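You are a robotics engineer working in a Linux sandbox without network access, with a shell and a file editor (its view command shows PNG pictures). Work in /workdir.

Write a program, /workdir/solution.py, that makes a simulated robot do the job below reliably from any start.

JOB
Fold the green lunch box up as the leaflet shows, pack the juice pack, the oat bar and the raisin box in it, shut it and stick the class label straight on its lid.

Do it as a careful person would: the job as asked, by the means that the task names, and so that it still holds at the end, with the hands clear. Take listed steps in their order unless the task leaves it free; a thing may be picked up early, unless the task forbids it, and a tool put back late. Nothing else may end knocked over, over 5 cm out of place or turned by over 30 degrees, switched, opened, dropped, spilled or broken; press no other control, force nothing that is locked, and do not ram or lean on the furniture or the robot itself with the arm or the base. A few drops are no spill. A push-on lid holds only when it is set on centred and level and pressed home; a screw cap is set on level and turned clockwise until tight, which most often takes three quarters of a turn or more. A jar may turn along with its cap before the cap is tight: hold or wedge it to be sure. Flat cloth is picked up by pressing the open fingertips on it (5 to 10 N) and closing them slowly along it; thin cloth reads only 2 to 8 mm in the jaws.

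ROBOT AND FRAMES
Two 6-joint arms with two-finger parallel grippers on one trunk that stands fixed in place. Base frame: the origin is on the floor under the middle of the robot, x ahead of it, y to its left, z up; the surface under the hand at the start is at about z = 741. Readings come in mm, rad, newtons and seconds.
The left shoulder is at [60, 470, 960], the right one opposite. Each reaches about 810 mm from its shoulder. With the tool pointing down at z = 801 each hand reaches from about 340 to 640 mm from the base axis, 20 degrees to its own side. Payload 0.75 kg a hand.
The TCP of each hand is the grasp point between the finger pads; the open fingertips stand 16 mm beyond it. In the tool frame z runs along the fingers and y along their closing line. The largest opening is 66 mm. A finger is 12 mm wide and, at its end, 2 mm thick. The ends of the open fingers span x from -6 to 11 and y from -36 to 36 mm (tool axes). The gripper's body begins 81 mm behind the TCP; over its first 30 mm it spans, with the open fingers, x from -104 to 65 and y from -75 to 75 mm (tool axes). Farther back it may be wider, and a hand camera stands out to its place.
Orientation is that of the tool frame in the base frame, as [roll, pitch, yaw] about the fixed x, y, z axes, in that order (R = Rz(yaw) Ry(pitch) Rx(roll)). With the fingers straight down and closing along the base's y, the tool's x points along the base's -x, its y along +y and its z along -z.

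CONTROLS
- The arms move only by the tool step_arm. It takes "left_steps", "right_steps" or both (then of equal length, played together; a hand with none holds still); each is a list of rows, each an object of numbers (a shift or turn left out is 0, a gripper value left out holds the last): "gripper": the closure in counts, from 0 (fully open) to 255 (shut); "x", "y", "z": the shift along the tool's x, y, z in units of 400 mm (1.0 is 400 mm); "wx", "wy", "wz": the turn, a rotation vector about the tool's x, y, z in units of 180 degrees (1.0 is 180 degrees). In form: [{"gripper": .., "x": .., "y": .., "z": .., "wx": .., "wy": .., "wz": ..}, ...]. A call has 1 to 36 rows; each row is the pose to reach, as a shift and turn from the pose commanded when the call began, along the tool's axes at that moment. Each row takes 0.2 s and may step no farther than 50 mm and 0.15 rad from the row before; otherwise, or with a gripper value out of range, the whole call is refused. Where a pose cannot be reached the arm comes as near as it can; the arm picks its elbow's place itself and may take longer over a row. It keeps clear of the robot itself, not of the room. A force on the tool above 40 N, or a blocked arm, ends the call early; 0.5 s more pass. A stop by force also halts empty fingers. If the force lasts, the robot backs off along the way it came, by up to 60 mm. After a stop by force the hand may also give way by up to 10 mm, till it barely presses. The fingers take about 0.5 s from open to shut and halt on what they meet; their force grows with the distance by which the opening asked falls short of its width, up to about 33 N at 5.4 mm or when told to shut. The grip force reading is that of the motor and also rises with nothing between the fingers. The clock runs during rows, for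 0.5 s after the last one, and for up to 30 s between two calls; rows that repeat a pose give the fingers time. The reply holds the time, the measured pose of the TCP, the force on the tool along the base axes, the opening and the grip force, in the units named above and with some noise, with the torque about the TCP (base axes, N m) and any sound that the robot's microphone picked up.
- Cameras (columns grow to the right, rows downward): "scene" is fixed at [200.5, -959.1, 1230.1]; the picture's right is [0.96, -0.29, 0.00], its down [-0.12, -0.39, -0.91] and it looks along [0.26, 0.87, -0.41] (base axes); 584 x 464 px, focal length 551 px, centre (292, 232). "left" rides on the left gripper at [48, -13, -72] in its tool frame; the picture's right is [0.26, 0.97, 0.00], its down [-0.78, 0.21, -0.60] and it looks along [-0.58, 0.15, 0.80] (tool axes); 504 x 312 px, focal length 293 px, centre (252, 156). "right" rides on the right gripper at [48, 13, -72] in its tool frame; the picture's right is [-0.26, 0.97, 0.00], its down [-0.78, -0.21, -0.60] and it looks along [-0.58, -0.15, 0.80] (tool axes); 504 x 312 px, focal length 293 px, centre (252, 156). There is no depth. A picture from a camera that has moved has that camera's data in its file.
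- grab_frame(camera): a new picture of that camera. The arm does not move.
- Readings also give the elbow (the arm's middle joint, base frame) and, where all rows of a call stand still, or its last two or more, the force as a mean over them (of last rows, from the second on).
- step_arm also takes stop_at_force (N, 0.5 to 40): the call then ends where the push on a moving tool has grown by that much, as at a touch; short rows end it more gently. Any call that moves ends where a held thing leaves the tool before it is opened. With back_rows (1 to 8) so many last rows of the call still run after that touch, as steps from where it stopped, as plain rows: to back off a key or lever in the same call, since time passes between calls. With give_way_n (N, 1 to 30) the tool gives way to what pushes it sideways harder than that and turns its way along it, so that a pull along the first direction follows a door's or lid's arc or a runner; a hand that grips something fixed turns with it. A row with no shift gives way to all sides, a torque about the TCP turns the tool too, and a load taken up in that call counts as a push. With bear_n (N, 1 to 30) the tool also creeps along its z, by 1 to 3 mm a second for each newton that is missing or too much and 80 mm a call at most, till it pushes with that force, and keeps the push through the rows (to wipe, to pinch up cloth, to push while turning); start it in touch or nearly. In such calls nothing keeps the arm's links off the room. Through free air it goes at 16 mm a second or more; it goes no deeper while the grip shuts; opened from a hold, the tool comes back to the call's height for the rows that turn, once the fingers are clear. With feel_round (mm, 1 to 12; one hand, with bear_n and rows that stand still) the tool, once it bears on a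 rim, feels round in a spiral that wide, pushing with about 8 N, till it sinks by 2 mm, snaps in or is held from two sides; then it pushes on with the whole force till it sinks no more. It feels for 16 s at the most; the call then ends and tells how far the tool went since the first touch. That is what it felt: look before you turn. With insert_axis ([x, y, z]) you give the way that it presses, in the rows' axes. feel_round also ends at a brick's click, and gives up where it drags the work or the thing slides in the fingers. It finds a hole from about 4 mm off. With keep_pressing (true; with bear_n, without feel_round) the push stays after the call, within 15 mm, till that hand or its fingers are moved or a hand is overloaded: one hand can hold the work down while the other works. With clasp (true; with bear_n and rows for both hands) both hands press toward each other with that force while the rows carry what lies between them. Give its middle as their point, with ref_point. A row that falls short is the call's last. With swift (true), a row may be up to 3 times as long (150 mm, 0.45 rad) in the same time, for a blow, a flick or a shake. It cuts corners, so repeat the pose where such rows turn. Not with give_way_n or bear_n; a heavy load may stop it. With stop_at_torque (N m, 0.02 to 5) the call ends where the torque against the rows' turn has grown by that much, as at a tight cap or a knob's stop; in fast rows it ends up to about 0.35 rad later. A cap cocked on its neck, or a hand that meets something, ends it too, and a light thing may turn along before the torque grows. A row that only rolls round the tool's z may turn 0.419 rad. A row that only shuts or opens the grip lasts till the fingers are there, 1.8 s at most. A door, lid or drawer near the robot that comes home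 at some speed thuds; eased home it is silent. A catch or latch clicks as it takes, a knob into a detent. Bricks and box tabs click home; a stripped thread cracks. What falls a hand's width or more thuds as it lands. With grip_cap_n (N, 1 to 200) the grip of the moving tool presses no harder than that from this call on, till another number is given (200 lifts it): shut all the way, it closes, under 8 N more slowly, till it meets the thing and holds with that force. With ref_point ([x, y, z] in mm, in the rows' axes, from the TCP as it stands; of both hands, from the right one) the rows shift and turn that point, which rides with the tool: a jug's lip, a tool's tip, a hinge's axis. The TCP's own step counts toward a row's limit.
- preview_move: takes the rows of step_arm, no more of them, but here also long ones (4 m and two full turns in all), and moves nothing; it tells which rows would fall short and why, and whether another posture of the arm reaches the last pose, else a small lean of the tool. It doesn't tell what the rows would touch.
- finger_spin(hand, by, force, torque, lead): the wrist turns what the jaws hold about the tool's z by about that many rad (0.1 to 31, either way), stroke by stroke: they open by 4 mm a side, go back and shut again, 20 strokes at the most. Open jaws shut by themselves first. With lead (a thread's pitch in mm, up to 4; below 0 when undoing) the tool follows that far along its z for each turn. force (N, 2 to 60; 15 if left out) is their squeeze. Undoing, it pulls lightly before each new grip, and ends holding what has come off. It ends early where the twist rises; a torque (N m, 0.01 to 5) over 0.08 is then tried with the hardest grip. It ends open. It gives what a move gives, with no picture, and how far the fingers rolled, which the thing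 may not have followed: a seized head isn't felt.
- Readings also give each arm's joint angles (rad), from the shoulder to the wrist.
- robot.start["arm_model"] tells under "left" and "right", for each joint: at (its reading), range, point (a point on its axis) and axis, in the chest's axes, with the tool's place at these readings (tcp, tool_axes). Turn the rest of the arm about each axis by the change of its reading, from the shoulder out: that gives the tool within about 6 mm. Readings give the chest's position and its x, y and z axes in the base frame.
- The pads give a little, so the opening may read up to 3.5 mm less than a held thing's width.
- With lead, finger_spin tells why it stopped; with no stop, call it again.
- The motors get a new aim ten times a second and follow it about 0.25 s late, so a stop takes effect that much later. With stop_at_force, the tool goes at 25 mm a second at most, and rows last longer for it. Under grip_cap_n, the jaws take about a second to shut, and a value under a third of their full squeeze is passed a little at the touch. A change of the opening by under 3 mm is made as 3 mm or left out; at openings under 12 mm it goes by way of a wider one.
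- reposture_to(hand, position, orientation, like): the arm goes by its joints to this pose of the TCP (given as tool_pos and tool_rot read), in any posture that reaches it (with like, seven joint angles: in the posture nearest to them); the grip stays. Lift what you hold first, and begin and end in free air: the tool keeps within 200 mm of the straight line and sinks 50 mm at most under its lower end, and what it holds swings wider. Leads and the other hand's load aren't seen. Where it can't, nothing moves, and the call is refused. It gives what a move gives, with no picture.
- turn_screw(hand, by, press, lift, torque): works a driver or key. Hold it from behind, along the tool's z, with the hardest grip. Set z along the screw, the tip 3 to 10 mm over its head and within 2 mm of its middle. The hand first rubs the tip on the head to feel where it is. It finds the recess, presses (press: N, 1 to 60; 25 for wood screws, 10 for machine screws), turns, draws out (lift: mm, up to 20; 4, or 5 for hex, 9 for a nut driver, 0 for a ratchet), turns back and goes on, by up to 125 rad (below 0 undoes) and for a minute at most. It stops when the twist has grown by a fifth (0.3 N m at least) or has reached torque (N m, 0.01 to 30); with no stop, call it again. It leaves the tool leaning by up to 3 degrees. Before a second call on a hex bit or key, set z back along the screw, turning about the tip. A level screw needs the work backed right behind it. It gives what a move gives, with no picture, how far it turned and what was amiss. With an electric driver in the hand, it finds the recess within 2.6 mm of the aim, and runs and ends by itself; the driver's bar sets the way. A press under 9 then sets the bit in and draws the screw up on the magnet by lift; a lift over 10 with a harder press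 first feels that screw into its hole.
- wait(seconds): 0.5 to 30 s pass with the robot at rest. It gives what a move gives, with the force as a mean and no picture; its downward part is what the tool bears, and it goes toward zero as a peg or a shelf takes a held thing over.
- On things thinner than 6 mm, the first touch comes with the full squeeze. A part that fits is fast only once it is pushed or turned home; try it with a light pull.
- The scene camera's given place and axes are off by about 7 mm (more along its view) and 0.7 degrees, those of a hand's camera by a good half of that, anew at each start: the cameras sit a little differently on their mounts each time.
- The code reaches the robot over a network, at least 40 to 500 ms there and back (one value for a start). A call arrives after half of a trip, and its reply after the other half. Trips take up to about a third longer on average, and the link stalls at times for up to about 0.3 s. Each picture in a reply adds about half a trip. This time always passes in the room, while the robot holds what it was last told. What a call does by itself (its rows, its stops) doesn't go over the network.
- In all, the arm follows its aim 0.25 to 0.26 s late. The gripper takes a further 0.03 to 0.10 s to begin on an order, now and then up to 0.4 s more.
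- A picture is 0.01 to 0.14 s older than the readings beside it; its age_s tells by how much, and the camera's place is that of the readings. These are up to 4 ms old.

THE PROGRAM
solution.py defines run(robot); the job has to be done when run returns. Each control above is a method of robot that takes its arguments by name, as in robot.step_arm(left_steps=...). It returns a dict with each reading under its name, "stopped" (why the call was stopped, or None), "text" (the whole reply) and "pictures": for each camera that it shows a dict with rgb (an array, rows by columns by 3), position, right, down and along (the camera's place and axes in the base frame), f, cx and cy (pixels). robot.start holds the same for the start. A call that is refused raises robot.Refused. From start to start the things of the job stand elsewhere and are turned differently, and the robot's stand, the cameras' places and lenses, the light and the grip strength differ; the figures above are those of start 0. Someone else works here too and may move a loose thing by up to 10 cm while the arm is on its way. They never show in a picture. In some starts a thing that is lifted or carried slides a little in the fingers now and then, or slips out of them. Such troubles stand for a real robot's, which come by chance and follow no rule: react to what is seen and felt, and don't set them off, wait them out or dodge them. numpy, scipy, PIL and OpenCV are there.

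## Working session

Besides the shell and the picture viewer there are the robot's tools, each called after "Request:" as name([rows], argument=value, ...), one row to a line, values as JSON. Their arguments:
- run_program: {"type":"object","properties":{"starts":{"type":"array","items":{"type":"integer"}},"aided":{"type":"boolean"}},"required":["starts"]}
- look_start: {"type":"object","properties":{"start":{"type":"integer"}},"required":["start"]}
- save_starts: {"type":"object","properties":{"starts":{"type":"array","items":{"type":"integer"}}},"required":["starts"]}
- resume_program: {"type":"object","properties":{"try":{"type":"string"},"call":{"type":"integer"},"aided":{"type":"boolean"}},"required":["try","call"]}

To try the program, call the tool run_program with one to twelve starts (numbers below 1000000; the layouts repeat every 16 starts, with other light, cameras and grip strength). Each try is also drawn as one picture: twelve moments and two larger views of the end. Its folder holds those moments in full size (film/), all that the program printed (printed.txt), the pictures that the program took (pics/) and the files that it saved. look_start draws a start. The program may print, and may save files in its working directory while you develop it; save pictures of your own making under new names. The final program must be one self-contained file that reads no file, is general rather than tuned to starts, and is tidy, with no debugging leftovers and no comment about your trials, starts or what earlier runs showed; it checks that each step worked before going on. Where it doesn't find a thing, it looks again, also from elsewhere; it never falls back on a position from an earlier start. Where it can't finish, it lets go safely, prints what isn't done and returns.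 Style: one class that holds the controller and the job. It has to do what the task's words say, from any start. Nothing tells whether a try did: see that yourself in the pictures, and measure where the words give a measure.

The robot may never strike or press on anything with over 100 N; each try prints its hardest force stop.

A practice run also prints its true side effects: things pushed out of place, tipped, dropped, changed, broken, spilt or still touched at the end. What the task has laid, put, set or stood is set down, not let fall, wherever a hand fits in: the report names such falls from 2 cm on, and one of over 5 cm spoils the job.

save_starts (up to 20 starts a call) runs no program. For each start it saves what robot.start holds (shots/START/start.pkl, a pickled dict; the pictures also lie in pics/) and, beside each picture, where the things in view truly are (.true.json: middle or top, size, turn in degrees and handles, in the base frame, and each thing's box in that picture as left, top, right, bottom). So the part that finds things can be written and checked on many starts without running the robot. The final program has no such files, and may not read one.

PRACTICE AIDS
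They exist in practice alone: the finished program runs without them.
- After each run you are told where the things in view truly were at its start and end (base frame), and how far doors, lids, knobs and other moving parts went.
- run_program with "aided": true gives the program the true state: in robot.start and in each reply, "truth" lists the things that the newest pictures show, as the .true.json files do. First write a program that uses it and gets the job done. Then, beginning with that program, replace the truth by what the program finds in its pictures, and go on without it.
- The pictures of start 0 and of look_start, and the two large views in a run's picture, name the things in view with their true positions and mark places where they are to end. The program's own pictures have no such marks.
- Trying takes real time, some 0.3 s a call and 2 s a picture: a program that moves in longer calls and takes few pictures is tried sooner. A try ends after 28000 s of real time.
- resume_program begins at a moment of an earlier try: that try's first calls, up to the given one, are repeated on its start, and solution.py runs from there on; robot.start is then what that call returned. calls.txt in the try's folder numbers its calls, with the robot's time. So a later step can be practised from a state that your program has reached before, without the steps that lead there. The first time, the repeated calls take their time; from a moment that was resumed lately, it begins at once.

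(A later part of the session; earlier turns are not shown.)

```bash
cd /workdir/dev; cat harness.py; sed -n 1,200p src/00_head.py | grep -n "def __init__" -A45
```

```text
import builtins,pickle,base64,zlib,time,traceback
np.set_printoptions(precision=1,suppress=True,linewidth=220)
MOCK=None
_out=open('out.txt','w')
def print(*a): builtins.print(*[x[:150] if isinstance(x,str) and x.startswith('Setback') else x for x in a],file=_out,flush=True)
TN={'front':'front wall','back':'back wall','lid':'lid','flap':'tuck flap'}
for _s in SIDES:
    TN.update({f'{_s} front ear':f'{_s} front ear',f'{_s} back ear':f'{_s} back ear',f'{_s} outer':f'{_s} outer wall',f'{_s} top':f'{_s} wall top',f'{_s} inner':f'{_s} inner wall',f'{_s} wing':f'{_s} lid wing'})
def abbr(n): return ''.join(w[0] for w in n.split()) if ' ' in n else {'lid':'lid'}.get(n,n[:2])
class Spy:
    def __init__(s,r): s.r=r; s.start=r.start; s.Refused=r.Refused; s.n=0; s.truth={}; s.new={}; s.note(r.start); s.log=[]
    def note(s,L):
        s.new={t['name'].replace('green lunch box ',''):t for t in L.get('truth') or []}; s.truth.update(s.new)
    def __getattr__(s,name):
        def call(**k):
            L=getattr(s.r,name)(**k); s.n+=1; s.note(L)
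            if name!='grab_frame' or 'heard' in L['text']:
                extra=[l for l in L['text'].split('\n') if not l.startswith(('left_','right_','t:','chest','left joints','right joints','stops so far'))]
                if extra: print('  !',s.n,' '.join(extra).split(';')[0][:110])
            return L
        return call
KEEP=('parked','aim','adrift','push','variant','command','friction','opening','hand','things','casts','state','covariance','load','workers','table','memory','clicks','done','tries','packed','middle','on_table','label_across')
class Dev(LunchBoxJob):
    verbose=0; cheat=False
    def __init__(s,robot):
        super().__init__(Spy(robot)); s.obs=[]; s.pics={}; s.ck={}; s.finds=[]
        if CKPT:
            d=pickle.loads(zlib.decompress(base64.b85decode(CKPT))); s.robot.n=d.pop('n'); s.robot.truth=d.pop('truth'); s.__dict__.update(d); s.load=None
    def mark(s,name):
        s.ck[name]=pickle.dumps(dict({k:getattr(s,k) for k in KEEP if hasattr(s,k) and k!='load'},n=s.robot.n,truth=s.robot.truth)); print('== MARK',name,s.robot.n,'t',s.reply['t'],'cpu',round(time.process_time()))
    def prepare(s,cam,pic):
        v=super().prepare(cam,pic); v.n=s.robot.n
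        s.pics[v.n,cam]=dict(pic={k:x for k,x in pic.items() if k!='rgb'},reply={k:x for k,x in s.reply.items() if k not in('pictures','truth','text','arm_model')},truth=s.robot.new,state=s.state.copy())
        return v
    def brief(s,T=None):
        T=s.robot.new if T is None else T; b=T.get('green lunch box'); o=''
        if b: o='d%s %.1f t%s '%(apply(inv(s.footing()),vec(*b['centre'])-1.5*Z),wrap(b['yaw']-s.state[YAW]),b['tilt'])
        return o+' '.join('%s=%.0f'%(abbr(n),T[t]['now']) for n,t in TN.items() if t in T and abs(T[t]['now']-s.angle(n))>1.5)
    def observe(s,views,doubts=None,*a,**k):
        s.obs.append(dict(views=[(v.n,v.camera) for v in views],doubts=doubts,a=a,k=k,state=s.state.copy(),cov=s.covariance.copy(),things=pickle.dumps({n:(t.body.corners,t.pose) for n,t in s.things.items()}),casts={c:[np.median(x,0)] if x else [] for c,x in s.casts.items()},truth=dict(s.robot.truth)))
        old=s.state.copy(); ok=super().observe(views,doubts,*a,**k); T={}
        for v in views: T.update(s.pics[v.n,v.camera]['truth'])
        s.obs[-1].update(after=s.state.copy(),seen=T,ok=ok)
        print('obs%d'%(len(s.obs)-1),views[-1].n,''.join(v.camera[0] for v in views),'ok' if ok else 'FAIL','%d/%d'%s.quality[::-1],'mv %.0f %.0f'%(norm((s.state-old)[:2]),(s.state-old)[YAW]),' '.join('%s:%.0f'%(abbr(n) if n!='floor' else 'tip',s.angle(n)) for n,p in s.panels.items() if abs(s.state-old)[p.index]>2),'|',s.brief(T))
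        if s.cheat:
            for n,t in TN.items():
                if t in T and abs(T[t]['now']-s.angle(n))>3: s.state[s.panels[n].index]=T[t]['now']
        return ok
    def explains(s,views,state,share,crease=None):
        r=super().explains(views,state,share,crease); s.quality=tuple(sum(s._ag[-len(views):])); s._ag=[]; return r
    _ag=[]
    def agreement(s,*a,**k):
        r=super().agreement(*a,**k); s._ag=s._ag[-5:]+[r]; return r
    chunk=0
    def move(s,w,*a,**k):
        if s.chunk and len(w)>s.chunk+2:
            p=k.get('push',0); p0=s.push
            for i in range(0,len(w),s.chunk): s.move(w[i:i+s.chunk],*a,**dict(k,push=p and p0+(p-p0)*min(1,(i+s.chunk)/len(w))))
            return
        try: super().move(w,*a,**k)
        finally:
            if s.verbose:
                R=s.footing()[:3,:3]
                print('  mv',s.robot.n,'err',(apply(s.tool(),TIP)-apply(w[-1][0],TIP))@R,'F',(np.array(s.reply[s.hand+'_contact_force'])@R).round(),'w %.0f/%.1f %.0f'%(w[-1][1],s.width(),s.reply[s.hand+'_gripper_force']),'p%.0f'%s.push,*([np.int32(1000*(s.read_joints(s.hand)-s.aim[s.hand])),''.join('-0+'[int(round(f))+1] for f in s.friction[s.hand])] if s.verbose>1 else []))
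            if s.trace: s.S('  >')
    trace=False; shown={}
    def S(s,tag,all=False):
        s.robot.grab_frame(camera='scene'); T=s.robot.truth; b=T['green lunch box']; o=[]
        for n,t in TN.items():
            if t in T and abs(T[t]['now']-s.shown.get(n,0))>1.5: o.append('%s=%.0f'%(abbr(n),T[t]['now'])); s.shown[n]=T[t]['now']
        if s.handpics: s.robot.grab_frame(camera=s.hand)
        if o or tag!='  >': print(tag,s.robot.n,'t%.0f w%.1f p%.0f'%(s.reply['t'],s.width(),s.push),'box %.0f %.0f'%tuple(apply(inv(s.footing()),vec(*b['centre']))[:2]),round(wrap(b['yaw']-s.state[YAW])),b['tilt'],*o)
    def perform(s,*strokes,**k):
        def spy(st):
            if hasattr(st.act,'spied'): return st
            def act(legs,**v):
                d=s.state[:3]-SHOULDER[s.hand]
                print('DO',s.last,'t%.0f'%s.reply['t'],st.name.replace(' the ',' '),s.hand[0],*[x if isinstance(x,str) else np.int32(x[:2,3] if np.ndim(x)==2 else x) for x in v.values()],'@%.0f %.0f %.0f'%(*s.state[:2],wrap(s.state[YAW])),'r%.0f/%.0f'%(norm(d[:2]),wrap(s.state[YAW]-bearing(d))))
                if MOCK: MOCK.doing=st.name
                if st.name.split()[0] in s.watch: s.trace=True
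                try: return st.act(legs,**v)
                finally:
                    s.trace=False
                    if st.name.split()[0] in('lift','fold','lock','shut','right'): s.S('  =')
                    if st.name.split()[0] in('pack','stick','press'): s.items()
            act.spied=1; return st._replace(act=act)
        return super().perform(*map(spy,strokes),**k)
    def get_ready(s,*a):
        r=super().get_ready(*a)
        s.ck['s%d'%s.robot.n]=pickle.dumps(dict({k:getattr(s,k) for k in KEEP if hasattr(s,k) and k!='load'},n=s.robot.n,truth=s.robot.truth)); s.last=s.robot.n
        return r
    watch=(); caps=dict(lift=5,fold=5,lock=1,shut=2,pack=3,set=3,take=5,stick=1,clear=3)
    def is_stuck(s):
        return s.setbacks>3 or any(c>s.caps.get(n.split()[0],99) for n,c in s.tries.items() if not (n.split()[0] in('lock','shut') and n.split()[2] in s.done))
    def T(s,r,chunk=0,hand=False):
        def act(legs,**v):
            s.trace=True; s.chunk=chunk; s.handpics=hand
            try: r.act(legs,**v)
            finally: s.trace=False; s.chunk=0; s.handpics=False
        return r._replace(act=act)
    def peeling(s,*w):
        r=super().peeling(*w)
        def act(legs,**v): print('  way',w); r.act(legs,**v)
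        return r._replace(act=act)
    handpics=False
    def items(s):
        if MOCK: return
        T=s.robot.truth; b=T['back wall']; yaw=bearing(b['axis']); yaw=s.state[YAW]+wrap(yaw-s.state[YAW],180)
        B=shift(vec(*b['centre'][:2],s.state[TABLE]))@turn(Z,yaw)@shift(-54*Y)
        print('  items',*['%s %s %.0f t%s;'%(n[:3],apply(inv(B),vec(*T[n]['centre'])).round(),wrap(T[n]['yaw']-yaw,180),T[n]['tilt']) for n in list(FOOD)+['class label'] if n in T and norm(vec(*T[n]['centre'])-B[:3,3])<120])
    def find(s,view,name,near,reach):
        rec=dict(view=(view.n,view.camera),name=name,near=near,reach=reach,state=s.state.copy(),things=pickle.dumps({n:(t.body.corners,t.pose) for n,t in s.things.items()}),casts={c:[np.median(x,0)] if x else [] for c,x in s.casts.items()})
        ok=super().find(view,name,near,reach); t=s.pics[view.n,view.camera]['truth'].get({'feeder':'class label'}.get(name,name)); s.finds.append(dict(rec,truth=t))
        if t and view.camera!='scene':
            P=shift(vec(*t['centre']))@turn(Z,t['yaw']); D=inv(P)@s.things[name].pose if ok else None
            if not ok or s.lk<.75 or norm(D[:2,3])>15 or abs(wrap(bearing(D[:,0]),180))>4:
                print('find%d'%(len(s.finds)-1),view.n,name,reach,'%.2f'%s.lk,*([D[:3,3],round(wrap(bearing(D[:,0]),180))] if ok else ['FAIL']))
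                if s.cheat and name in FOOD and (not ok or norm(D[:2,3])>9 or abs(wrap(bearing(D[:,0]),180))>8):
                    P[2,3]=s.state[TABLE]+FOOD[name][2]/2; s.things[name]=SimpleNamespace(body=solid(corners(*np.outer(FOOD[name],(-.5,.5)))),pose=P); ok=True
        return ok
    def glimpse(s,*a):
        r=super().glimpse(*a); s.lk=r[0]; return r
    lk=1
    def why(s,st,hand='left',chart=True):
        make,variants,moving=st.plan,st.variants,st.moving
        R=np.arange(260,661,50); A=np.arange(-180,180,10); M=np.full((len(R),len(A)),-1.); PP=s.panel_poses()
        for v in variants:
            poses,_=s.course(make(**v)); B=[(b,p) for p in poses for b in [s.lens[hand]]+s.gripper]
            g={n:s.gap(B,apply(PP[n],s.panels[n].body.cloud)) for n in s.panels if n not in moving}; g['table']=min(apply(p,b.corners)[:,2].min() for b,p in B)-s.state[TABLE]
            bad={n:round(x) for n,x in g.items() if x<1}
            if bad: print(*v.values(),bad); continue
            mv=np.array([[s.footing(s.placed((60+r,SHOULDER[hand][1],a))) for a in A] for r in R])@inv(s.footing())
            for b in(1,-1): M=np.maximum(M,s.joint_room(s.inverse(hand,mv[:,:,None]@np.array(poses),b)))
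        d=s.state[:3]-SHOULDER[hand]; print('    -180     -90      0        90   now r %.0f yaw %.0f'%(norm(d[:2]),wrap(s.state[YAW]-bearing(d))))
        for r,m in zip(R,M):
            if chart and m.max()>0: print(r,''.join('#' if x>.15 else '+' if x>0 else '.' for x in m))
    def check_things(s):
        T=s.robot.truth; o=''
        for n,t in s.things.items():
            k={'feeder':'class label'}.get(n,n)
            if k in T: o+=' %s %s %.1f'%(n[:3],t.pose[:3,3]-T[k]['centre'],wrap(bearing(t.pose[:,0])-T[k]['yaw'],180))
        print('things',o)
    def angles(s,cam='scene'):
        s.snap(cam); T=s.robot.truth; print('   now',' '.join('%s=%.0f'%(abbr(n),T[t]['now']) for n,t in TN.items() if t in T and abs(T[t]['now'])>2))
def run(robot):
    j=Dev(robot)
    try: test(j)
    except Exception as e: print(*['%s:%d'%(f.name,f.lineno) for f in traceback.extract_tb(e.__traceback__)][1:],repr(e))
    finally:
        j.mark('end'); pickle.dump(dict(obs=j.obs,pics=j.pics,ck=j.ck,finds=j.finds),open('log.pkl','wb'))
```

```bash
cd /workdir/dev; cat > t_probe.py <<'E'
def test(j):
    R=np.random.default_rng(1); out=[]; hand='right'; raw=j.robot.r
    P=j.cloud([(j.plate,np.eye(4)),(j.pedestal,shift(SHOULDER[hand]))])
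    q0=j.read_joints(hand); base=j.read_pose(hand)
    while len(out)<500:
        a=R.uniform(-100,40); way=np.r_[polar(1,a),0]
        edge=vec(R.uniform(0,180),-592,0) if a<-60 else vec(180,R.uniform(-592,-150),0)
        lean=R.uniform(0,70); az=R.uniform(0,360)
        tip=frame(edge+vec(0,0,R.uniform(745,850)),vec(sin(lean)*cos(az),sin(lean)*sin(az),-cos(lean)),vec(1,.1,.01))@turn(Z,R.uniform(0,360))@shift(-TIP)
        ds=np.arange(260,-20,-10.); poses=[shift(d*way)@tip for d in ds]; qs=j.inverse(hand,poses,1)
        g=[]
        for q in qs:
            g.append(j.gap(j.arm_bodies(hand,q,OPEN),P,90))
            if g[-1]<-12: break
        k=[i for i,x in enumerate(g) if x>=70]
        if not k or g[-1]>-12: continue
        qs=qs[k[-1]:len(g)]
        if j.joint_room(qs)<0.05: continue
        path=np.vstack([np.linspace(q0,qs[0]-vec(0,.5,0,0,0,0),14)[1:],qs[0]-vec(0,.25,0,0,0,0),qs])[:36]
        rows=[]
        for q in path:
            p=j.forward(hand,q); rows.append(dict(zip(('x','y','z','wx','wy','wz'),np.r_[apply(inv(base),p[:3,3])/400,turn_between(base,p)/180].tolist())))
        try: t=raw.preview_move(right_steps=rows)['text']
        except raw.Refused as e: t='REF '+str(e)
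        out.append((path,t))
    pickle.dump(out,open('probe.pkl','wb'))
E
python3 build.py < t_probe.py
```

```text
(no output)
```

Request:
run_program(starts=[71], aided=true)

```text
start 71: the program ran to its end; ended at 143 s after 500 calls; force stops 0; side effects: none; picture: runs/143_start71/film.png
truly, at the start (base frame, mm): green lunch box middle [533.0, -575.0, 742.0], turned 66.0 degrees; juice pack middle [38.0, -779.0, 756.0], turned -172.0 degrees; green lunch box inside top [530.0, -573.0, 744.0], turned 66.0 degrees; oat bar middle [239.0, -631.0, 749.0], turned 114.0 degrees; raisin box middle [165.0, -885.0, 750.0], turned -156.0 degrees; class label middle [751.0, -509.0, 816.0], turned -146.0 degrees; green lunch box left lid wing middle [339.0, -608.0, 742.0], turned to 0.0 degrees (shut 90.0, open 0.0); leaflet middle [452.0, -1026.0, 874.0], turned -178.0 degrees; green lunch box left back ear middle [411.0, -651.0, 742.0], turned to 0.0 degrees (shut 90.0, open 0.0); green lunch box left inner wall middle [457.0, -750.0, 742.0], turned to 0.0 degrees (shut 90.0, open 0.0); green lunch box left wall top middle [469.0, -721.0, 742.0], turned to 0.0 degrees (shut 90.0, open 0.0); green lunch box left outer wall middle [482.0, -692.0, 742.0], turned to -0.0 degrees (shut 90.0, open 0.0); green lunch box right lid wing middle [425.0, -410.0, 742.0], turned to 0.0 degrees (shut 90.0, open 0.0)
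truly, at the end (base frame, mm): green lunch box middle [533.0, -575.0, 742.0], turned 66.0 degrees; juice pack middle [38.0, -779.0, 756.0], turned -172.0 degrees; green lunch box inside top [530.0, -573.0, 744.0], turned 66.0 degrees; oat bar middle [239.0, -631.0, 749.0], turned 114.0 degrees; raisin box middle [165.0, -885.0, 750.0], turned -156.0 degrees; class label middle [751.0, -509.0, 816.0], turned -146.0 degrees; green lunch box left lid wing middle [339.0, -608.0, 742.0], turned to 0.0 degrees (shut 90.0, open 0.0); leaflet middle [452.0, -1026.0, 874.0], turned -178.0 degrees; green lunch box left back ear middle [411.0, -651.0, 742.0], turned to 0.0 degrees (shut 90.0, open 0.0); green lunch box left inner wall middle [457.0, -750.0, 742.0], turned to 0.0 degrees (shut 90.0, open 0.0); green lunch box left wall top middle [469.0, -721.0, 742.0], turned to 0.0 degrees (shut 90.0, open 0.0); green lunch box left outer wall middle [482.0, -692.0, 742.0], turned to -0.0 degrees (shut 90.0, open 0.0); green lunch box right lid wing middle [425.0, -410.0, 742.0], turned to 0.0 degrees (shut 90.0, open 0.0)
truly, parts that move: green lunch box left lid wing turns from 90 (shut) to 0 (open) degrees: 0 at the start, 0 to 0 on the way, 0 at the end; green lunch box left back ear turns from 90 (shut) to 0 (open) degrees: 0 at the start, 0 to 0 on the way, 0 at the end; green lunch box left inner wall turns from 90 (shut) to 0 (open) degrees: 0 at the start, 0 to 0 on the way, 0 at the end; green lunch box left wall top turns from 90 (shut) to 0 (open) degrees: 0 at the start, 0 to 0 on the way, 0 at the end; green lunch box left outer wall turns from 90 (shut) to 0 (open) degrees: -0 at the start, -0 to -0 on the way, -0 at the end; green lunch box right lid wing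 turns from 90 (shut) to 0 (open) degrees: 0 at the start, 0 to 0 on the way, 0 at the end
```

```bash
cd /workdir/dev; python3 final.py; python3 - <<'E'
import pickle,re,collections
o=pickle.load(open('../runs/143_start71/probe.pkl','rb'))
for p,t in o[:4]: print(len(p),t[:700]);print()
print(collections.Counter(x for p,t in o for x in set(re.findall(r'row \d+: ([^;]*)',t))))
E
head -30 core.py
```

```text
33 right hand would fall short: row 30, 31, 32, 33 (row 30: the arm would meet the robot's body; short by 6.0 mm and 0.0 rad; no clear posture reaches the last pose from here)

33 right hand would fall short: row 28, 29, 30, 31, 32, 33 (row 28: the arm would meet the robot's body; short by 9.0 mm and 0.0 rad; no clear posture reaches the last pose from here; it does with the tool turned by [0.454, 0.209, -0.14] rad about the base axes)

27 right hand would fall short: row 24, 25, 26, 27 (row 24: the arm would meet the robot's body; short by 10.0 mm and 0.0 rad; no clear posture reaches the last pose from here)

29 right hand would fall short: row 13, 14, 15, 25, 26, 27, 28, 29 (row 13: joint 6 at its end (1 is at the shoulder); short by 2.0 mm and 0.942 rad; no clear posture reaches the last pose from here)

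Counter({"the arm would meet the robot's body": 404, 'joint 6 at its end (1 is at the shoulder)': 74, "the arm can't take that pose from this posture": 2, 'joint 4 at its end (1 is at the shoulder)': 2})
import glob,pickle,json,sys,time
SRC=''.join(open(f).read() for f in sorted(glob.glob('/workdir/dev/src/*.py')))
open('/tmp/core_all.py','w').write(SRC)
exec(compile(SRC,'/tmp/core_all.py','exec'))
np.set_printoptions(precision=2,suppress=True,linewidth=200)
def fake(start): return LunchBoxJob(SimpleNamespace(start=start))
def overlay(j,v,state=None,k=2):
    state=j.state if state is None else state
    im=cv2.resize(np.uint8(np.clip(v.rgb,0,255))[...,::-1],None,fx=k,fy=k,interpolation=cv2.INTER_CUBIC)
    P,u,n,w,_=j.edges(v,state,j.panels)
    if len(u):
        o,c=j.match(v,u,n,1)
        for a,oo,cc in zip(u,o,c): cv2.circle(im,tuple(map(int,np.round((a+.5)*k-.5))),1,(0,255,255) if cc>.2 and abs(oo)<2 else (0,0,255),-1)
    return im
def sheet(ims,cols,out='/tmp/m.png'):
    h=max(i.shape[0] for i in ims);w=max(i.shape[1] for i in ims)
    W=np.zeros((h*((len(ims)+cols-1)//cols),w*min(cols,len(ims)),3),np.uint8)
    for k,i in enumerate(ims): W[h*(k//cols):][:i.shape[0],w*(k%cols):][:,:i.shape[1]]=i
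    cv2.imwrite(out,W)
def truth(i):
    T={}
    for f in glob.glob(f'/workdir/shots/{i}/pics/*.true.json'):
        for t in json.load(open(f))['things']: T[t['name']]=t
    return T
class Replay:
    def __init__(s,name):
        s.dir=min(glob.glob(f'/workdir/runs/{name}*'),key=len); s.log=pickle.load(open(s.dir+'/log.pkl','rb')); s.j=fake(next(iter(s.log['pics'].values()))['reply']); s.j.workers=list(HANDS)
    def view(s,n,cam):
        e=s.log['pics'][n,cam]; s.j.reply=e['reply']
        F=sorted(glob.glob(s.dir+'/pics/*.png'),key=lambda f:int(f.split('/')[-1].split('_')[0])); K=[int(l.split()[0]) for l in open(s.dir+'/calls.txt') if 'grab_frame' in l]; f=F[K.index(n)-len(K)]; assert cam in f.split('/')[-1]
```

```bash
cd /workdir/dev; cat > probe_an.py <<'E'
from core import *
import re
j=fake(pickle.load(open('/workdir/shots/0/start.pkl','rb')))
o=pickle.load(open('../runs/143_start71/probe.pkl','rb'))
plate=solid(corners((-100, 180), (-592, 0), (775, 836)), 6).cloud
ped=j.cloud([(j.pedestal,shift(SHOULDER['right']))])
names='lens bar motor cam fore upper f1 f2'.split()
rec=[]
for p,t in o:
    m=re.search(r"short: row ([\d, ]+) \(row (\d+): the arm would meet the robot's body; short by ([\d.]+)",t)
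    if not m or int(m[2])<17: continue
    k=int(m[2])-1; q=p[k]+(p[k-1]-p[k])*min(float(m[3])/10,1)
    B=j.arm_bodies('right',q,OPEN)
    g=[j.gap([b],plate,99) for b in B]; gp=[j.gap([b],ped,99) for b in B]
    rec.append((q,g,gp))
pickle.dump(rec,open('/tmp/rec.pkl','wb'))
G=np.array([r[1] for r in rec]); GP=np.array([r[2] for r in rec])
print(len(G),'min gap percentiles',np.percentile(G.min(1),[0,5,25,50,75,90,95,99,100]))
for i,n in enumerate(names):
    s=G.argmin(1)==i
    print(n,s.sum(),'least overall %.0f'%G[:,i].min(),np.percentile(G[s,i],[0,25,50,75,90,100]) if s.any() else '', 'ped least %.0f'%GP[:,i].min())
for i in np.argsort(-G.min(1))[:15]:
    T=j.forward('right',rec[i][0]); print(G[i].round(),GP[i].min().round(),T[:3,3].round(),T[:3,2])
E
python3 probe_an.py
```

```text
404 min gap percentiles [-11.34  -8.43  -3.45   2.31   7.8   12.63  17.17  38.37  56.72]
lens 15 least overall -10 [-9.56 -6.74 -5.61 -1.68  0.74  5.31] ped least -10
bar 57 least overall -11 [-11.3   -5.    -1.8    2.05   4.58  17.83] ped least -13
motor 2 least overall -4 [ 1.38 15.22 29.05 42.89 51.19 56.72] ped least -12
cam 18 least overall -2 [-2.14  2.26  7.19 11.95 30.11 46.51] ped least -13
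fore 0 least overall 22  ped least -12
upper 0 least overall 99  ped least 57
f1 145 least overall -11 [-11.34  -2.07   3.87   9.54  14.31  43.58] ped least -5
f2 167 least overall -11 [-10.62  -2.36   3.11   7.98  11.84  37.65] ped least -6
[99. 62. 57. 59. 90. 99. 67. 67.] 8.0 [ 274. -417.  833.] [ 0.21  0.25 -0.95]
[96. 60. 57. 47. 84. 99. 63. 60.] 10.0 [ 256. -531.  851.] [ 0.08 -0.58 -0.81]
[95. 47. 74. 74. 99. 99. 44. 51.] -6.0 [ 241. -506.  848.] [ 0.1  -0.21 -0.97]
[99. 55. 41. 40. 79. 99. 52. 60.] 14.0 [  50. -683.  816.] [-0.4  -0.15 -0.91]
[97. 42. 39. 39. 84. 99. 38. 79.] 16.0 [ 125. -711.  827.] [-0.07 -0.44 -0.89]
[81. 47. 63. 70. 95. 99. 67. 38.] 13.0 [ 272. -488.  829.] [ 0.19 -0.14 -0.97]
[93. 38. 42. 48. 88. 99. 34. 79.] -4.0 [ 172. -685.  861.] [-0.2  -0.6  -0.77]
[72. 51. 58. 49. 83. 99. 29. 60.] 17.0 [ 252. -398.  831.] [-0.    0.44 -0.9 ]
[77. 47. 76. 71. 99. 99. 29. 37.] -12.0 [  55. -636.  844.] [-0.21 -0.04 -0.98]
[70. 43. 47. 26. 84. 99. 61. 33.] 2.0 [  66. -670.  860.] [-0.48 -0.5  -0.72]
[75. 35. 47. 46. 82. 99. 22. 74.] 23.0 [ 267. -405.  820.] [ 0.17  0.34 -0.92]
[67. 39. 42. 49. 82. 99. 34. 20.] 4.0 [  29. -638.  819.] [-0.39  0.12 -0.91]
[67. 51. 76. 70. 99. 99. 20. 34.] -12.0 [  89. -633.  842.] [-0.21 -0.05 -0.98]
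[76. 51. 57. 39. 86. 99. 19. 58.] 18.0 [ 229. -312.  856.] [-0.03  0.62 -0.79]
[58. 41. 58. 67. 92. 99. 71. 19.] 3.0 [ 249. -489.  853.] [ 0.35 -0.22 -0.91]
```

```bash
cd /workdir/dev; cat > probe_an2.py <<'E'
from core import *
j=fake(pickle.load(open('/workdir/shots/0/start.pkl','rb')))
rec=pickle.load(open('/tmp/rec.pkl','rb'))
Ts=np.array([j.forward('right',r[0]) for r in rec])
lo,hi=vec(-100,-592,775),vec(180,592,836)
def free(pts):
    d=np.full(len(pts),999.)
    for T in Ts:
        w=apply(T,pts); e=np.maximum(lo-w,w-hi); d=np.minimum(d,np.where(e.max(1)>0,norm(np.maximum(e,0),axis=1),e.max(1)))
    return d
B=[(b,np.eye(4)) for b in [j.lens['right']]+j.gripper]+j.finger_bodies(np.eye(4),OPEN)
ims=[]
for kind,c in (('xz',0),('yz',0),('xy',0),('xy',-40),('xy',-85),('xy',-120)):
    a,b=np.meshgrid(np.arange(-140,140,2.),np.arange(-140,140,2.))
    a=a.ravel();b=b.ravel();o=np.full(len(a),c)
    pts={'xz':np.c_[a,o,b-80],'yz':np.c_[o,a,b-80],'xy':np.c_[a,b,o]}[kind]
    d=free(pts); im=np.zeros((len(a),3),np.uint8); im[d>0]=(200,200,200)
    ins=np.zeros(len(a),bool)
    for body,pose in B: ins|=(apply(inv(pose),pts)@body.planes[:,:3].T+body.planes[:,3]).max(1)<0
    im[ins,2]=255; im[ins,:2]//=2
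    im=cv2.resize(im.reshape(140,140,3),None,fx=3,fy=3,interpolation=0); cv2.putText(im,f'{kind} {c}',(3,14),0,.5,(0,255,255)); ims.append(im)
sheet(ims,3)
E
python3 probe_an2.py
```

```text
(no output)
```

View /tmp/m.png

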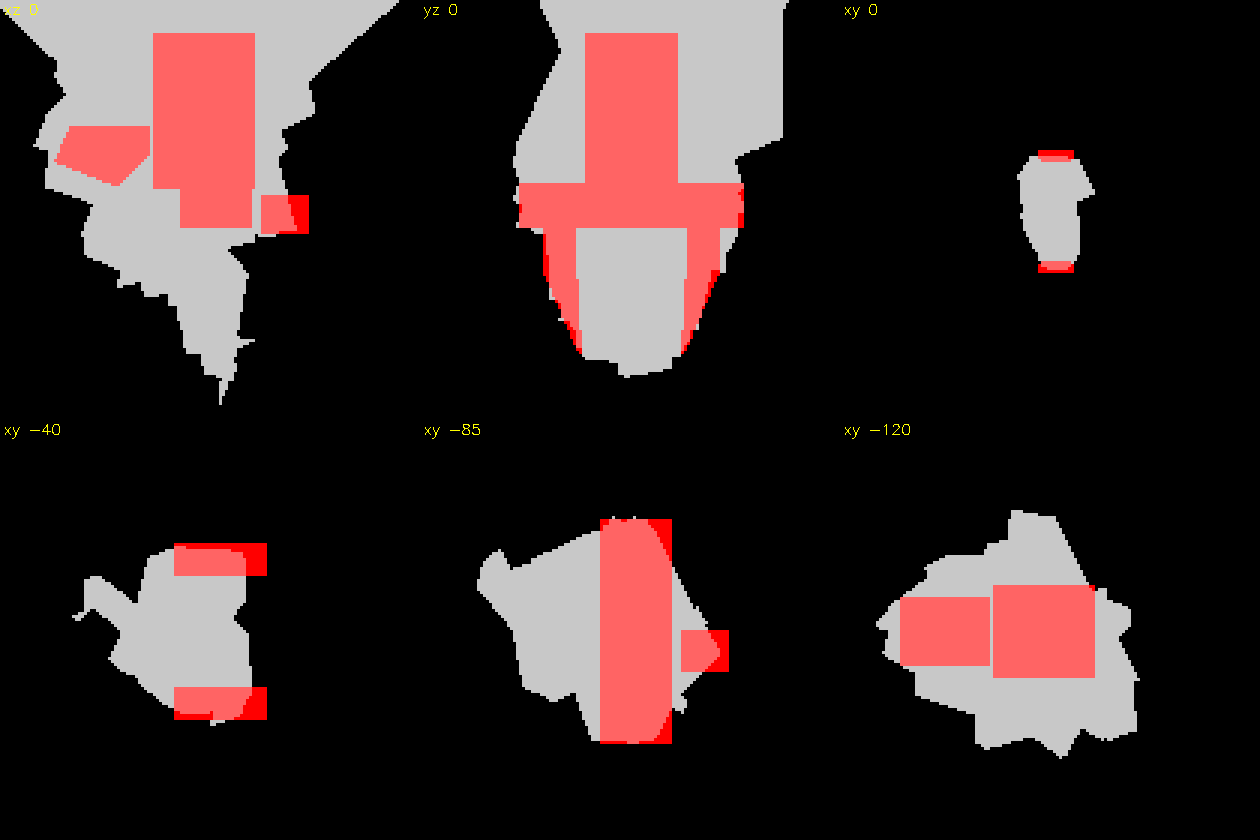

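```bash
cd /workdir/dev; cat > probe_an3.py <<'E'
from core import *
j=fake(pickle.load(open('/workdir/shots/0/start.pkl','rb')))
rec=pickle.load(open('/tmp/rec.pkl','rb'))
C=[np.vstack([apply(p,solid(b.corners,4).cloud) for b,p in j.arm_bodies('right',r[0],OPEN)[:5]+j.arm_bodies('right',r[0],OPEN)[6:]]) for r in rec[:1]]
dense={}
def cl(q):
    o=[]
    for b,p in j.arm_bodies('right',q,OPEN):
        if b is j.upper_arm: continue
        if id(b) not in dense: dense[id(b)]=solid(b.corners,5).cloud
        o.append(apply(p,dense[id(b)]))
    return np.vstack(o)
C=[cl(r[0]) for r in rec]; A=np.vstack(C)
ims=[]
for z0,z1 in ((750,770),(780,830),(840,852),(860,880),(890,930),(940,990)):
    s=A[(A[:,2]>z0)&(A[:,2]<z1)]
    H,_,_=np.histogram2d(s[:,1],s[:,0],bins=(np.arange(-700,-280,2),np.arange(-100,320,2)))
    im=cv2.cvtColor(np.uint8(np.clip(60*np.log1p(H)+40*(H>0),0,255)),cv2.COLOR_GRAY2BGR); im=cv2.resize(im,None,fx=2,fy=2,interpolation=0)
    cv2.rectangle(im,(0,108),(280,420),(0,0,255)); cv2.rectangle(im,(85,155),(235,305),(0,255,0)); cv2.putText(im,f'{z0}',(3,14),0,.5,(0,255,255)); ims.append(im)
sheet(ims,3)
G=np.array([r[1] for r in rec]).min(1); GP=np.array([r[2] for r in rec]).min(1); T=np.array([j.forward('right',r[0])[:3,3] for r in rec])
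for nm,s in (('front',(T[:,0]>180)&(T[:,1]>-560)),('end',(T[:,0]<150)&(T[:,1]<-592))):
    s=s&(GP>25); print(nm,s.sum(),np.percentile(G[s],[0,10,25,50,75,90,100]))
s=G>16; print('ped',np.sort(GP[s]).round())
E
python3 probe_an3.py
```

```text
front 49 [-11.34  -9.54  -7.1   -4.64   0.34   2.99  12.  ]
end 33 [-5.61 -1.77 -0.55  1.47  4.56  6.9  18.15]
ped [-12. -12. -10.  -8.  -6.  -6.  -4.  -1.   2.   3.   4.   5.   8.   8.  10.  11.  13.  14.  15.  16.  17.  18.  18.  20.  23.  34.]
```

View /tmp/m.png

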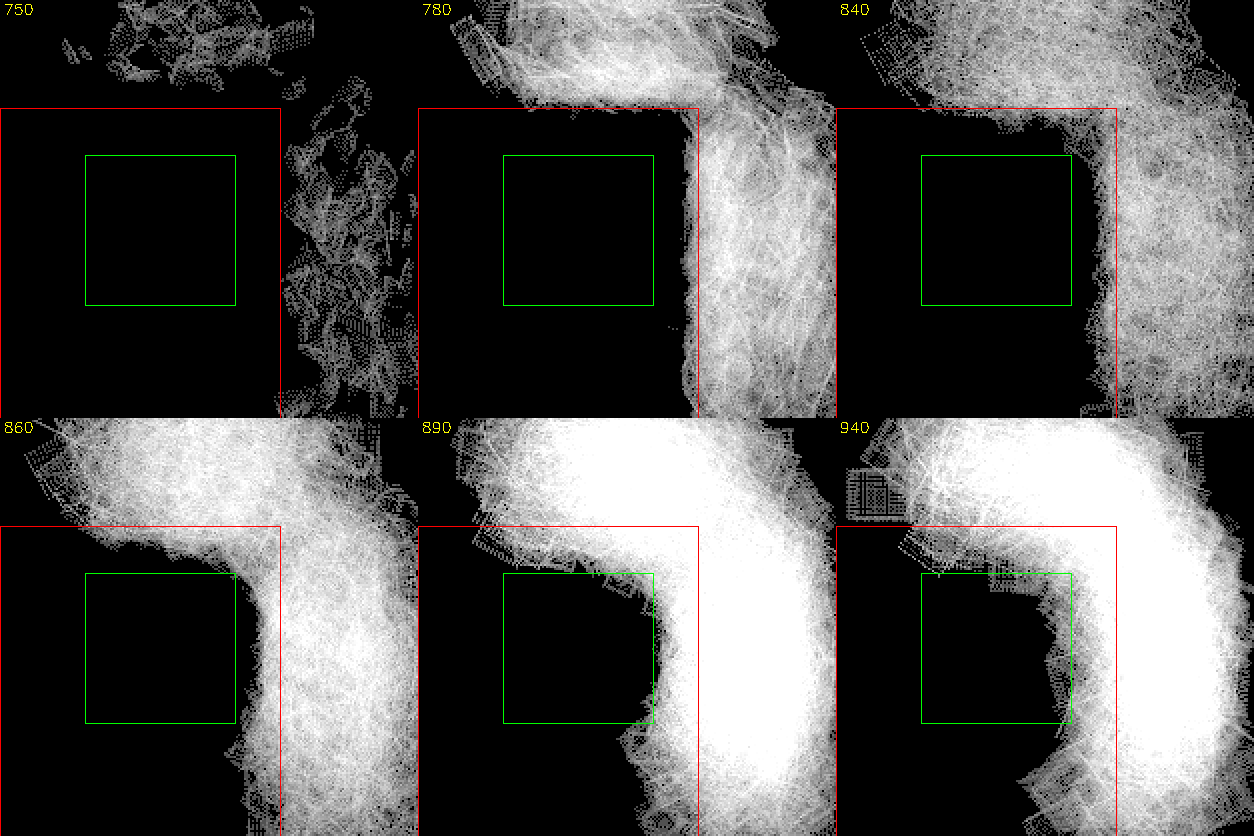

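```bash
cd /workdir/dev; grep -n "pedestal\|self.plate" src/*.py | cut -c1-190; python3 - <<'E'
import glob,json,numpy as np
d='/workdir/runs/142_start71'
F=sorted(glob.glob(d+'/pics/*.png'),key=lambda f:int(f.split('/')[-1].split('_')[0])); K=[int(l.split()[0]) for l in open(d+'/calls.txt') if 'grab_frame' in l]
for n in K:
    f=F[K.index(n)-len(K)]
    if 'scene' in f or not (n<150 or 478<n<512): continue
    j=json.load(open(f[:-3]+'json')); p=np.array(j['position']); a=np.array(j['along']); print(n,(p+a*(750-p[2])/a[2])[:2].round().astype(int),end='; ')
E
cat src/50_room.py
```

```text
src/20_world.py:13:        self.plate = solid(corners((-100, 180), (-592, 592), (775, 836)), 18)
src/20_world.py:14:        self.pedestal = solid(corners((-75, 75), (-75, 75), (-125, 20)), 25)
src/20_world.py:118:        return [(self.plate, np.eye(4))] + [(thing.body, thing.pose) for name, thing in self.things.items()
src/25_cam.py:65:                result |= self.hidden(eye, points, bodies + [(self.pedestal, shift(SHOULDER[hand]))], 8)
src/40_plan.py:7:        return self.cloud(self.room_bodies(without) + other_arm + [(self.pedestal, shift(SHOULDER[hand]))])
src/50_room.py:80:        room = self.cloud(self.room_bodies() + [(self.pedestal, shift(place)) for place in SHOULDER.values()])
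9 [ 749 -512]; 11 [ 479 -555]; 13 [ 461 -700]; 15 [ 372 -606]; 17 [ 482 -429]; 19 [ 643 -471]; 22 [ 562 -693]; 24 [ 526 -435]; 26 [ 419 -648]; 29 [  47 -752]; 32 [ 151 -871]; 35 [ 212 -618]; 38 [ 728 -486]; 42 [ 628 -767]; 51 [ 661 -816]; 55 [ 738 -548]; 65 [ 739 -536]; 69 [ 397 -726]; 84 [ 192 -781]; 87 [ 281 -599]; 91 [ 454 -615]; 98 [ 419 -637]; 102 [ 452 -465]; 110 [ 461 -454]; 114 [ 501 -547]; 125 [ 490 -536]; 129 [ 408 -500]; 138 [ 407 -483]; 142 [ 480 -514]; 149 [ 553 -434]; 480 [ 218 -623]; 483 [  98 -649]; 485 [  69 -651]; 490 [  44 -655]; 494 [ 358 -653]; 498 [ 112 -649]; 501 [ 115 -647]; 504 [ 239 -627]; 510 [ 329 -595];     # ---- Making room: moving the box and the food to where the hands can work ----

    def room_map(self, cloud):
        """Gives a function that tells for many moves of some points roughly how far they keep from a cloud of others."""
        corner, free = vec(-400, -800, self.state[TABLE] - 4), np.ones((180, 250, 40), bool)

        def cells(moves, points):
            moved = np.float32(moves[:, :3] / 8) @ np.float32(np.insert(points, 3, 1, axis=1).T)
            return tuple(np.clip(np.int32(moved[:, i] - corner[i] / 8), 0, size - 1) for i, size in enumerate(free.shape))

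        free[cells(np.eye(4)[None], cloud)] = False
        distance = 8 * distance_transform_edt(free)
        return lambda moves, points: in_batches(lambda some: distance[cells(some, points)].min(1), moves)

    def scope(self, stroke, moves, distance, only=None):
        """For each way to make a stroke (or only one leg): its joint room and first posture after each move of the box."""
        panels = self.cloud(self.box_bodies(without=stroke.moving))
        supported = (self.overlap(moves @ self.footing(),
                                  stroke.support) > 0) & (distance(moves @ self.footing(), stroke.swept) > 14)
        hands, bends = self.ways_for(stroke)
        for variant, hand in itertools.product(stroke.variants, hands):
            poses, openings = self.course({name: leg for name, leg in stroke.plan(**variant).items() if only in (None, name)})
            bodies = [body for pose in poses for body in self.hand_bodies(hand, pose)]
            clear = min(self.gap(bodies, panels, 2), self.cloud(bodies)[:, 2].min() - self.state[TABLE]) > 1
            bodies += [body for waypoint in zip(poses, openings) for body in self.finger_bodies(*waypoint)]
            swept = thinned(self.cloud(bodies), 22)
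            least = distance(np.eye(4)[None], swept)[0]
            if least > 19 or not self.choose(stroke._replace(variants=[variant], hands=[hand])):
                least = 19
            for bend in bends:
                first = self.inverse(hand, moves @ poses[0], bend)
                room = self.joint_room(first[:, None]) * supported * clear
                for some in poses[::5] + [np.array(poses)]:
                    room[room > 0] = in_batches(lambda moved: self.joint_room(self.inverse(hand, moved @ some, bend)),
                                                moves[room > 0, None])
                room[room > 0] *= distance(moves[room > 0], swept) >= max(least, 1)
                room[room > 0] *= self.arm_is_free(stroke, variant, hand, moves[room > 0])
                yield room, first

    def room_for(self, stroke, moves, distance):
        """A stroke's joint room after each move of the box; none where the box bars the way to what must be fetched for it."""
        room = np.max([room for room, _ in self.scope(stroke, moves, distance)],
                      0) if stroke.subject == 'box' else np.ones(len(moves))
        fetching = stroke.after and stroke.after.subject != 'box' and self.choose(stroke.after._replace(moving=self.panels))
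        if fetching:
            _, hand, q, variant = fetching
            qs = self.inverse(hand, self.course(stroke.after.plan(**variant))[0], np.sign(q[4]))
            way = self.room_map(self.cloud([body for q in qs for body in self.arm_bodies(hand, q)]))
            room *= way(moves, thinned(self.cloud(self.box_bodies()), 18)) > 15
        return room.clip(0, 0.25)

    def slide_graph(self, cells, moves, cramp, distance):
        """The efforts of sliding the box between cells: one layer of nodes for the box let go, and one for each grip on it."""
        pairs = cKDTree(cells, boxsize=(99, 99, 36)).query_pairs(1.5, output_type='ndarray')
        a, b = np.vstack([pairs, pairs[:, ::-1]]).T
        effort = norm(wrap(cells[a] - cells[b], 36), axis=1) * (10 + cramp[a] + cramp[b])
        count = len(cells)

        def links(starts, ends, efforts):
            return sparse.csr_matrix((np.float32(efforts), (starts, ends)), (count, 999 * count))

        layers, parts = [None], [links([], [], [])]
        for way in (self.sliding, self.towing, self.hauling, self.dragging):
            stroke = way(self.state[PLACE][None])
            for (start, _), (room, posture) in zip(self.scope(stroke, moves, distance),
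                                                   self.scope(stroke, moves, distance, 'leave')):
                taken, held, base = np.flatnonzero(start > 0.03), np.flatnonzero(room > 0.03), len(layers) * count
                follows = (np.minimum(room[a], room[b]) > 0.03) & ((cells[a, 2] == cells[b, 2]) | (way != self.dragging))
                follows[follows] = np.abs(posture[a[follows]] - posture[b[follows]]).max(1) < 0.5
                if len(taken):
                    parts[0] += links(taken, taken + base, 400 - 200 * start[taken])
                    parts.append(links(a[follows], b[follows] + base, effort[follows]) + links(held, held, np.ones(len(held))))
                    layers.append(way)
        graph = sparse.vstack(parts)
        graph.resize(len(layers) * count, len(layers) * count)
        return graph, layers

    def make_way(self, strokes, reach, margin):
        """Slides the box toward the nearest place within reach where one of the strokes can be made, as far as one grip goes."""
        room = self.cloud(self.room_bodies() + [(self.pedestal, shift(place)) for place in SHOULDER.values()])
        state, distance = self.state, self.room_map(room[cKDTree(self.cloud(self.box_bodies())).query(room)[0] > 20])
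        span, turns = (40, 1) if 'lid' in self.done else (reach // 20, 36)
        cells = corners(range(2 * span + 1), range(2 * span + 1), range(turns))
        places = state[PLACE] + (cells - (span, span, 0)) * (20, 20, 10)
        moves = standing(places, state[TABLE]) @ inv(self.footing())
        leeway = np.minimum(distance(moves, thinned(self.cloud(self.box_bodies()), 18)),
                            self.overlap(moves @ self.footing(), self.panels['floor'].body.corners) + 30)
        here = (cells == (span, span, 0)).all(1)
        free = leeway >= min(leeway[here][0], margin)
        cells, places, moves, here, cramp = cells[free], places[free], moves[free], here[free], np.maximum(40 - leeway[free], 0)
        graph, layers = self.slide_graph(cells, moves, cramp, distance)
        count, (cost, previous) = len(cells), dijkstra(graph, True, here.argmax(), True)
        rooms = np.array([self.room_for(stroke, moves, distance) for stroke in strokes])
        stretch = np.min([norm(places[:, :2] - shoulder[:2], axis=1) for shoulder in SHOULDER.values()], 0).clip(440)
        cost = np.where((rooms.max(0) > 0.05) & ~here, cost[:count] + 5 * cramp + 3 * stretch - 1500 * rooms.sum(0), np.inf)
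        for _ in range(25):
            path = [cost.argmin()]
            if np.isinf(cost[path[0]]):
                break
            self.state = self.placed(places[path[0]])
            possible = any(self.choose(stroke, 0.04) for stroke in strokes)
            self.state = state
            cost[np.abs(cells - cells[path[0]]).max(1) <= 1] = np.inf
            while previous[path[0]] >= 0:
                path.insert(0, previous[path[0]])
            held = np.array(list(itertools.takewhile(lambda node: node >= count, path[1:])))
            slide = layers[held[0] // count](places[held % count])
            if possible and self.choose(slide):
                self.perform(slide, may_shift=False)
                return True
        return False

    def moving_along(self, stroke):
        """A stroke that takes the whole box along need keep clear of it only as the hand goes in."""
        panels = self.cloud(self.box_bodies())
        variants = [variant for variant in stroke.variants
                    if all(self.gap(self.hand_bodies('left', pose), panels) > 1 for pose, _ in stroke.plan(**variant)['enter'])]
        return stroke._replace(variants=variants, moving=self.panels)

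    def sliding(self, places):
        """Slides the box along places by its front wall."""
        now = self.angle('front')

        def plan(angles, x, lean, flip):
            poses = [self.pose_of('front', {'front': a}) for a in spread(*angles, 6)]
            poses += list(standing(places, self.state[TABLE]) @ inv(self.footing()) @ poses[-1])
            return self.grip_legs('front', (x, -112.7), lean - 90, flip, poses, depth=20 if self.packed else 24)

        def act(legs, **_):
            if self.lead(legs, dwell=0.5 if now > 80 else SETTING_TIME):
                self.state = self.placed(places[-1])
            self.expect({'front': max(now, 45)}, 25)

        angles = [(now, max(now, 87))] if now > 50 else [(max(now, 39), 90), (62, 90), (55, 60)] if now > 16 else ()
        variants = choices(angles=angles, x=(28, -28), lean=(0, 25, -25), flip=(1, -1))
        variants += [dict(variant, lean=variant['x']) for variant in choices(angles=angles, x=(45, -45), flip=(1, -1))]
        return self.moving_along(Stroke('slide the box', plan, act, variants if self.angle('lid') < 20 else []))

    def towing(self, places):
        """Slides the box along places by a front ear, as a last resort while the front wall is low."""
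        ear, wall = self.ears_of('front')[0], max(self.angle('front') + 3, 18)

        def plan(**grip):
            poses = [self.pose_of(ear, {'front': wall, ear: a}) for a in spread(max(self.angle(ear), 64 - 1.2 * wall), 66, 6)]
            poses += list(standing(places, self.state[TABLE]) @ inv(self.footing()) @ poses[-1])
            return self.ear_legs(ear, [poses], **grip)

        def act(legs, **_):
            if self.lead(legs, dwell=0.5):
                self.state = self.placed(places[-1])
            self.expect({ear: max(self.angle(ear), 33)}, 25, slide=20)

        needed = 'room' in self.done and wall < 50 and self.angle(ear) + self.angle('front') > 25
        return self.moving_along(Stroke('tow the box', plan, act, choices(lean=(35, 60, 85), flip=(1, -1)) if needed else []))

    def hauling(self, places):
        """Slides the box along places by a side wall, once the flap hangs over the front wall."""
        def plan(side, pitch, flip):
            def at(footing, height, opening):
                x = SIDES[side]
                return self.across(f'{side} outer', 15 * x, flip, x * pitch, footing)(vec(-4, height), 90, opening)

            here, way = self.footing(), standing(places, self.state[TABLE])
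            return dict(enter=[at(here, height, 38) for height in (115, 36)], grip=[at(here, 36, 0)],
                        lead=[at(footing, 36, 0) for footing in way], ease=[],
                        leave=[at(way[-1], *key) for key in ((36, 20), (36, 38), (115, 38))])

        def act(legs, **_):
            if self.lead(legs, dwell=0.5, layers=2):
                self.state = self.placed(places[-1])
            self.review(slide=20)

        variants = choices(pitch=(22, 35), side=list(SIDES), flip=(1, -1))
        needed = len(self.packed) == len(FOOD) and self.angle('flap') > 20 and 'lid' not in self.done
        return self.moving_along(Stroke('haul the box', plan, act, variants if needed else []))

    def dragging(self, places):
        """Drags the box along places under the fingertips; it cannot be turned that way."""
        spot = vec(0, 0, LID_TOP) if 'lid' in self.done else vec(0, 30 * (self.angle('back') < 40), CARD)

        def plan(pitch, heading):
            tip = shift(spot) @ turn(Z, heading) @ frame(-pitch * X, vec(sin(pitch), 0, -cos(pitch)), Y)
            poses = standing(places, self.state[TABLE]) @ tip
            return dict(enter=[self.at_tip(shift(height * Z) @ poses[0], OPEN) for height in (80, 8, 1)],
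                        lead=[self.at_tip(pose, OPEN) for pose in poses],
                        leave=[self.at_tip(shift(height * Z) @ poses[-1], OPEN) for height in (5, 90)])

        def act(legs, **_):
            self.move(legs['enter'], stride=15)
            height = 0
            for pose, opening in legs['lead'][:1] + legs['lead']:
                self.move([(shift(height * Z) @ pose, opening)], stride=15, push=11)
                height = np.clip(self.held_up((pose, opening)), -8, 12)
            self.move(legs['leave'])
            self.state = self.placed(places[-1])
            self.review(slide=20)

        variants = choices(pitch=(0,), heading=(90, -90)) + choices(pitch=(28,), heading=range(0, 360, 45))
        return self.moving_along(Stroke('drag the box', plan, act, variants if 'lid' in self.done or not self.packed else []))

    def feel_table(self, place):
        """Touches down at a place. If the table reaches that far, it is known from then on."""
        def plan(pitch, heading):
            pose = shift(place) @ turn(Z, heading) @ frame(ORIGIN, vec(sin(pitch), 0, -cos(pitch)), Y)
            return dict(enter=[self.at_tip(shift(height * Z) @ pose, 0) for height in (70, 20, 0)])

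        def bears(waypoint, push):
            self.move([waypoint], dwell=2, push=push)
            return push + self.held_up(waypoint) / self.softness() > 8

        def act(legs, **_):
            self.move(legs['enter'][:2], stride=15)
            try:
                self.move(legs['enter'][2:], stride=5)
                found = any(bears(legs['enter'][-1], push) for push in (6, 12, 18))
            except Setback:
                found = True
            self.move(legs['enter'][:1])
            if found:
                self.widen_table([place + 25 * unit(self.middle - place)])
            return found

        stroke = Stroke('feel the table', plan, act, choices(pitch=(0, 20), heading=range(0, 360, 60)), subject=None)
        return self.choose(stroke) and self.perform(stroke, may_shift=False)

    def make_room(self):
        """Feels how far the table goes on beyond the food, and sets the food down there."""
        ways = {name: self.things[name].pose[:3, 3] - self.middle for name in FOOD if name in self.things}
        if ways and not self.tries['feel the table']:
            for aside in (0, 14, -14, 28, -28):
                for reach in (620, 540):
                    if self.feel_table(self.middle + (*polar(reach, bearing(sum(ways.values())) + aside), 0)):
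                        break
        for name in sorted(ways, key=lambda name: -norm(ways[name])):
            self.tries[f'clear the {name} away'] += name not in self.done
            if name not in self.done and self.tries[f'clear the {name} away'] < 5:
                self.set_aside(name, may_shift=False)
            self.done.add(name)
        self.done.add('room')
```

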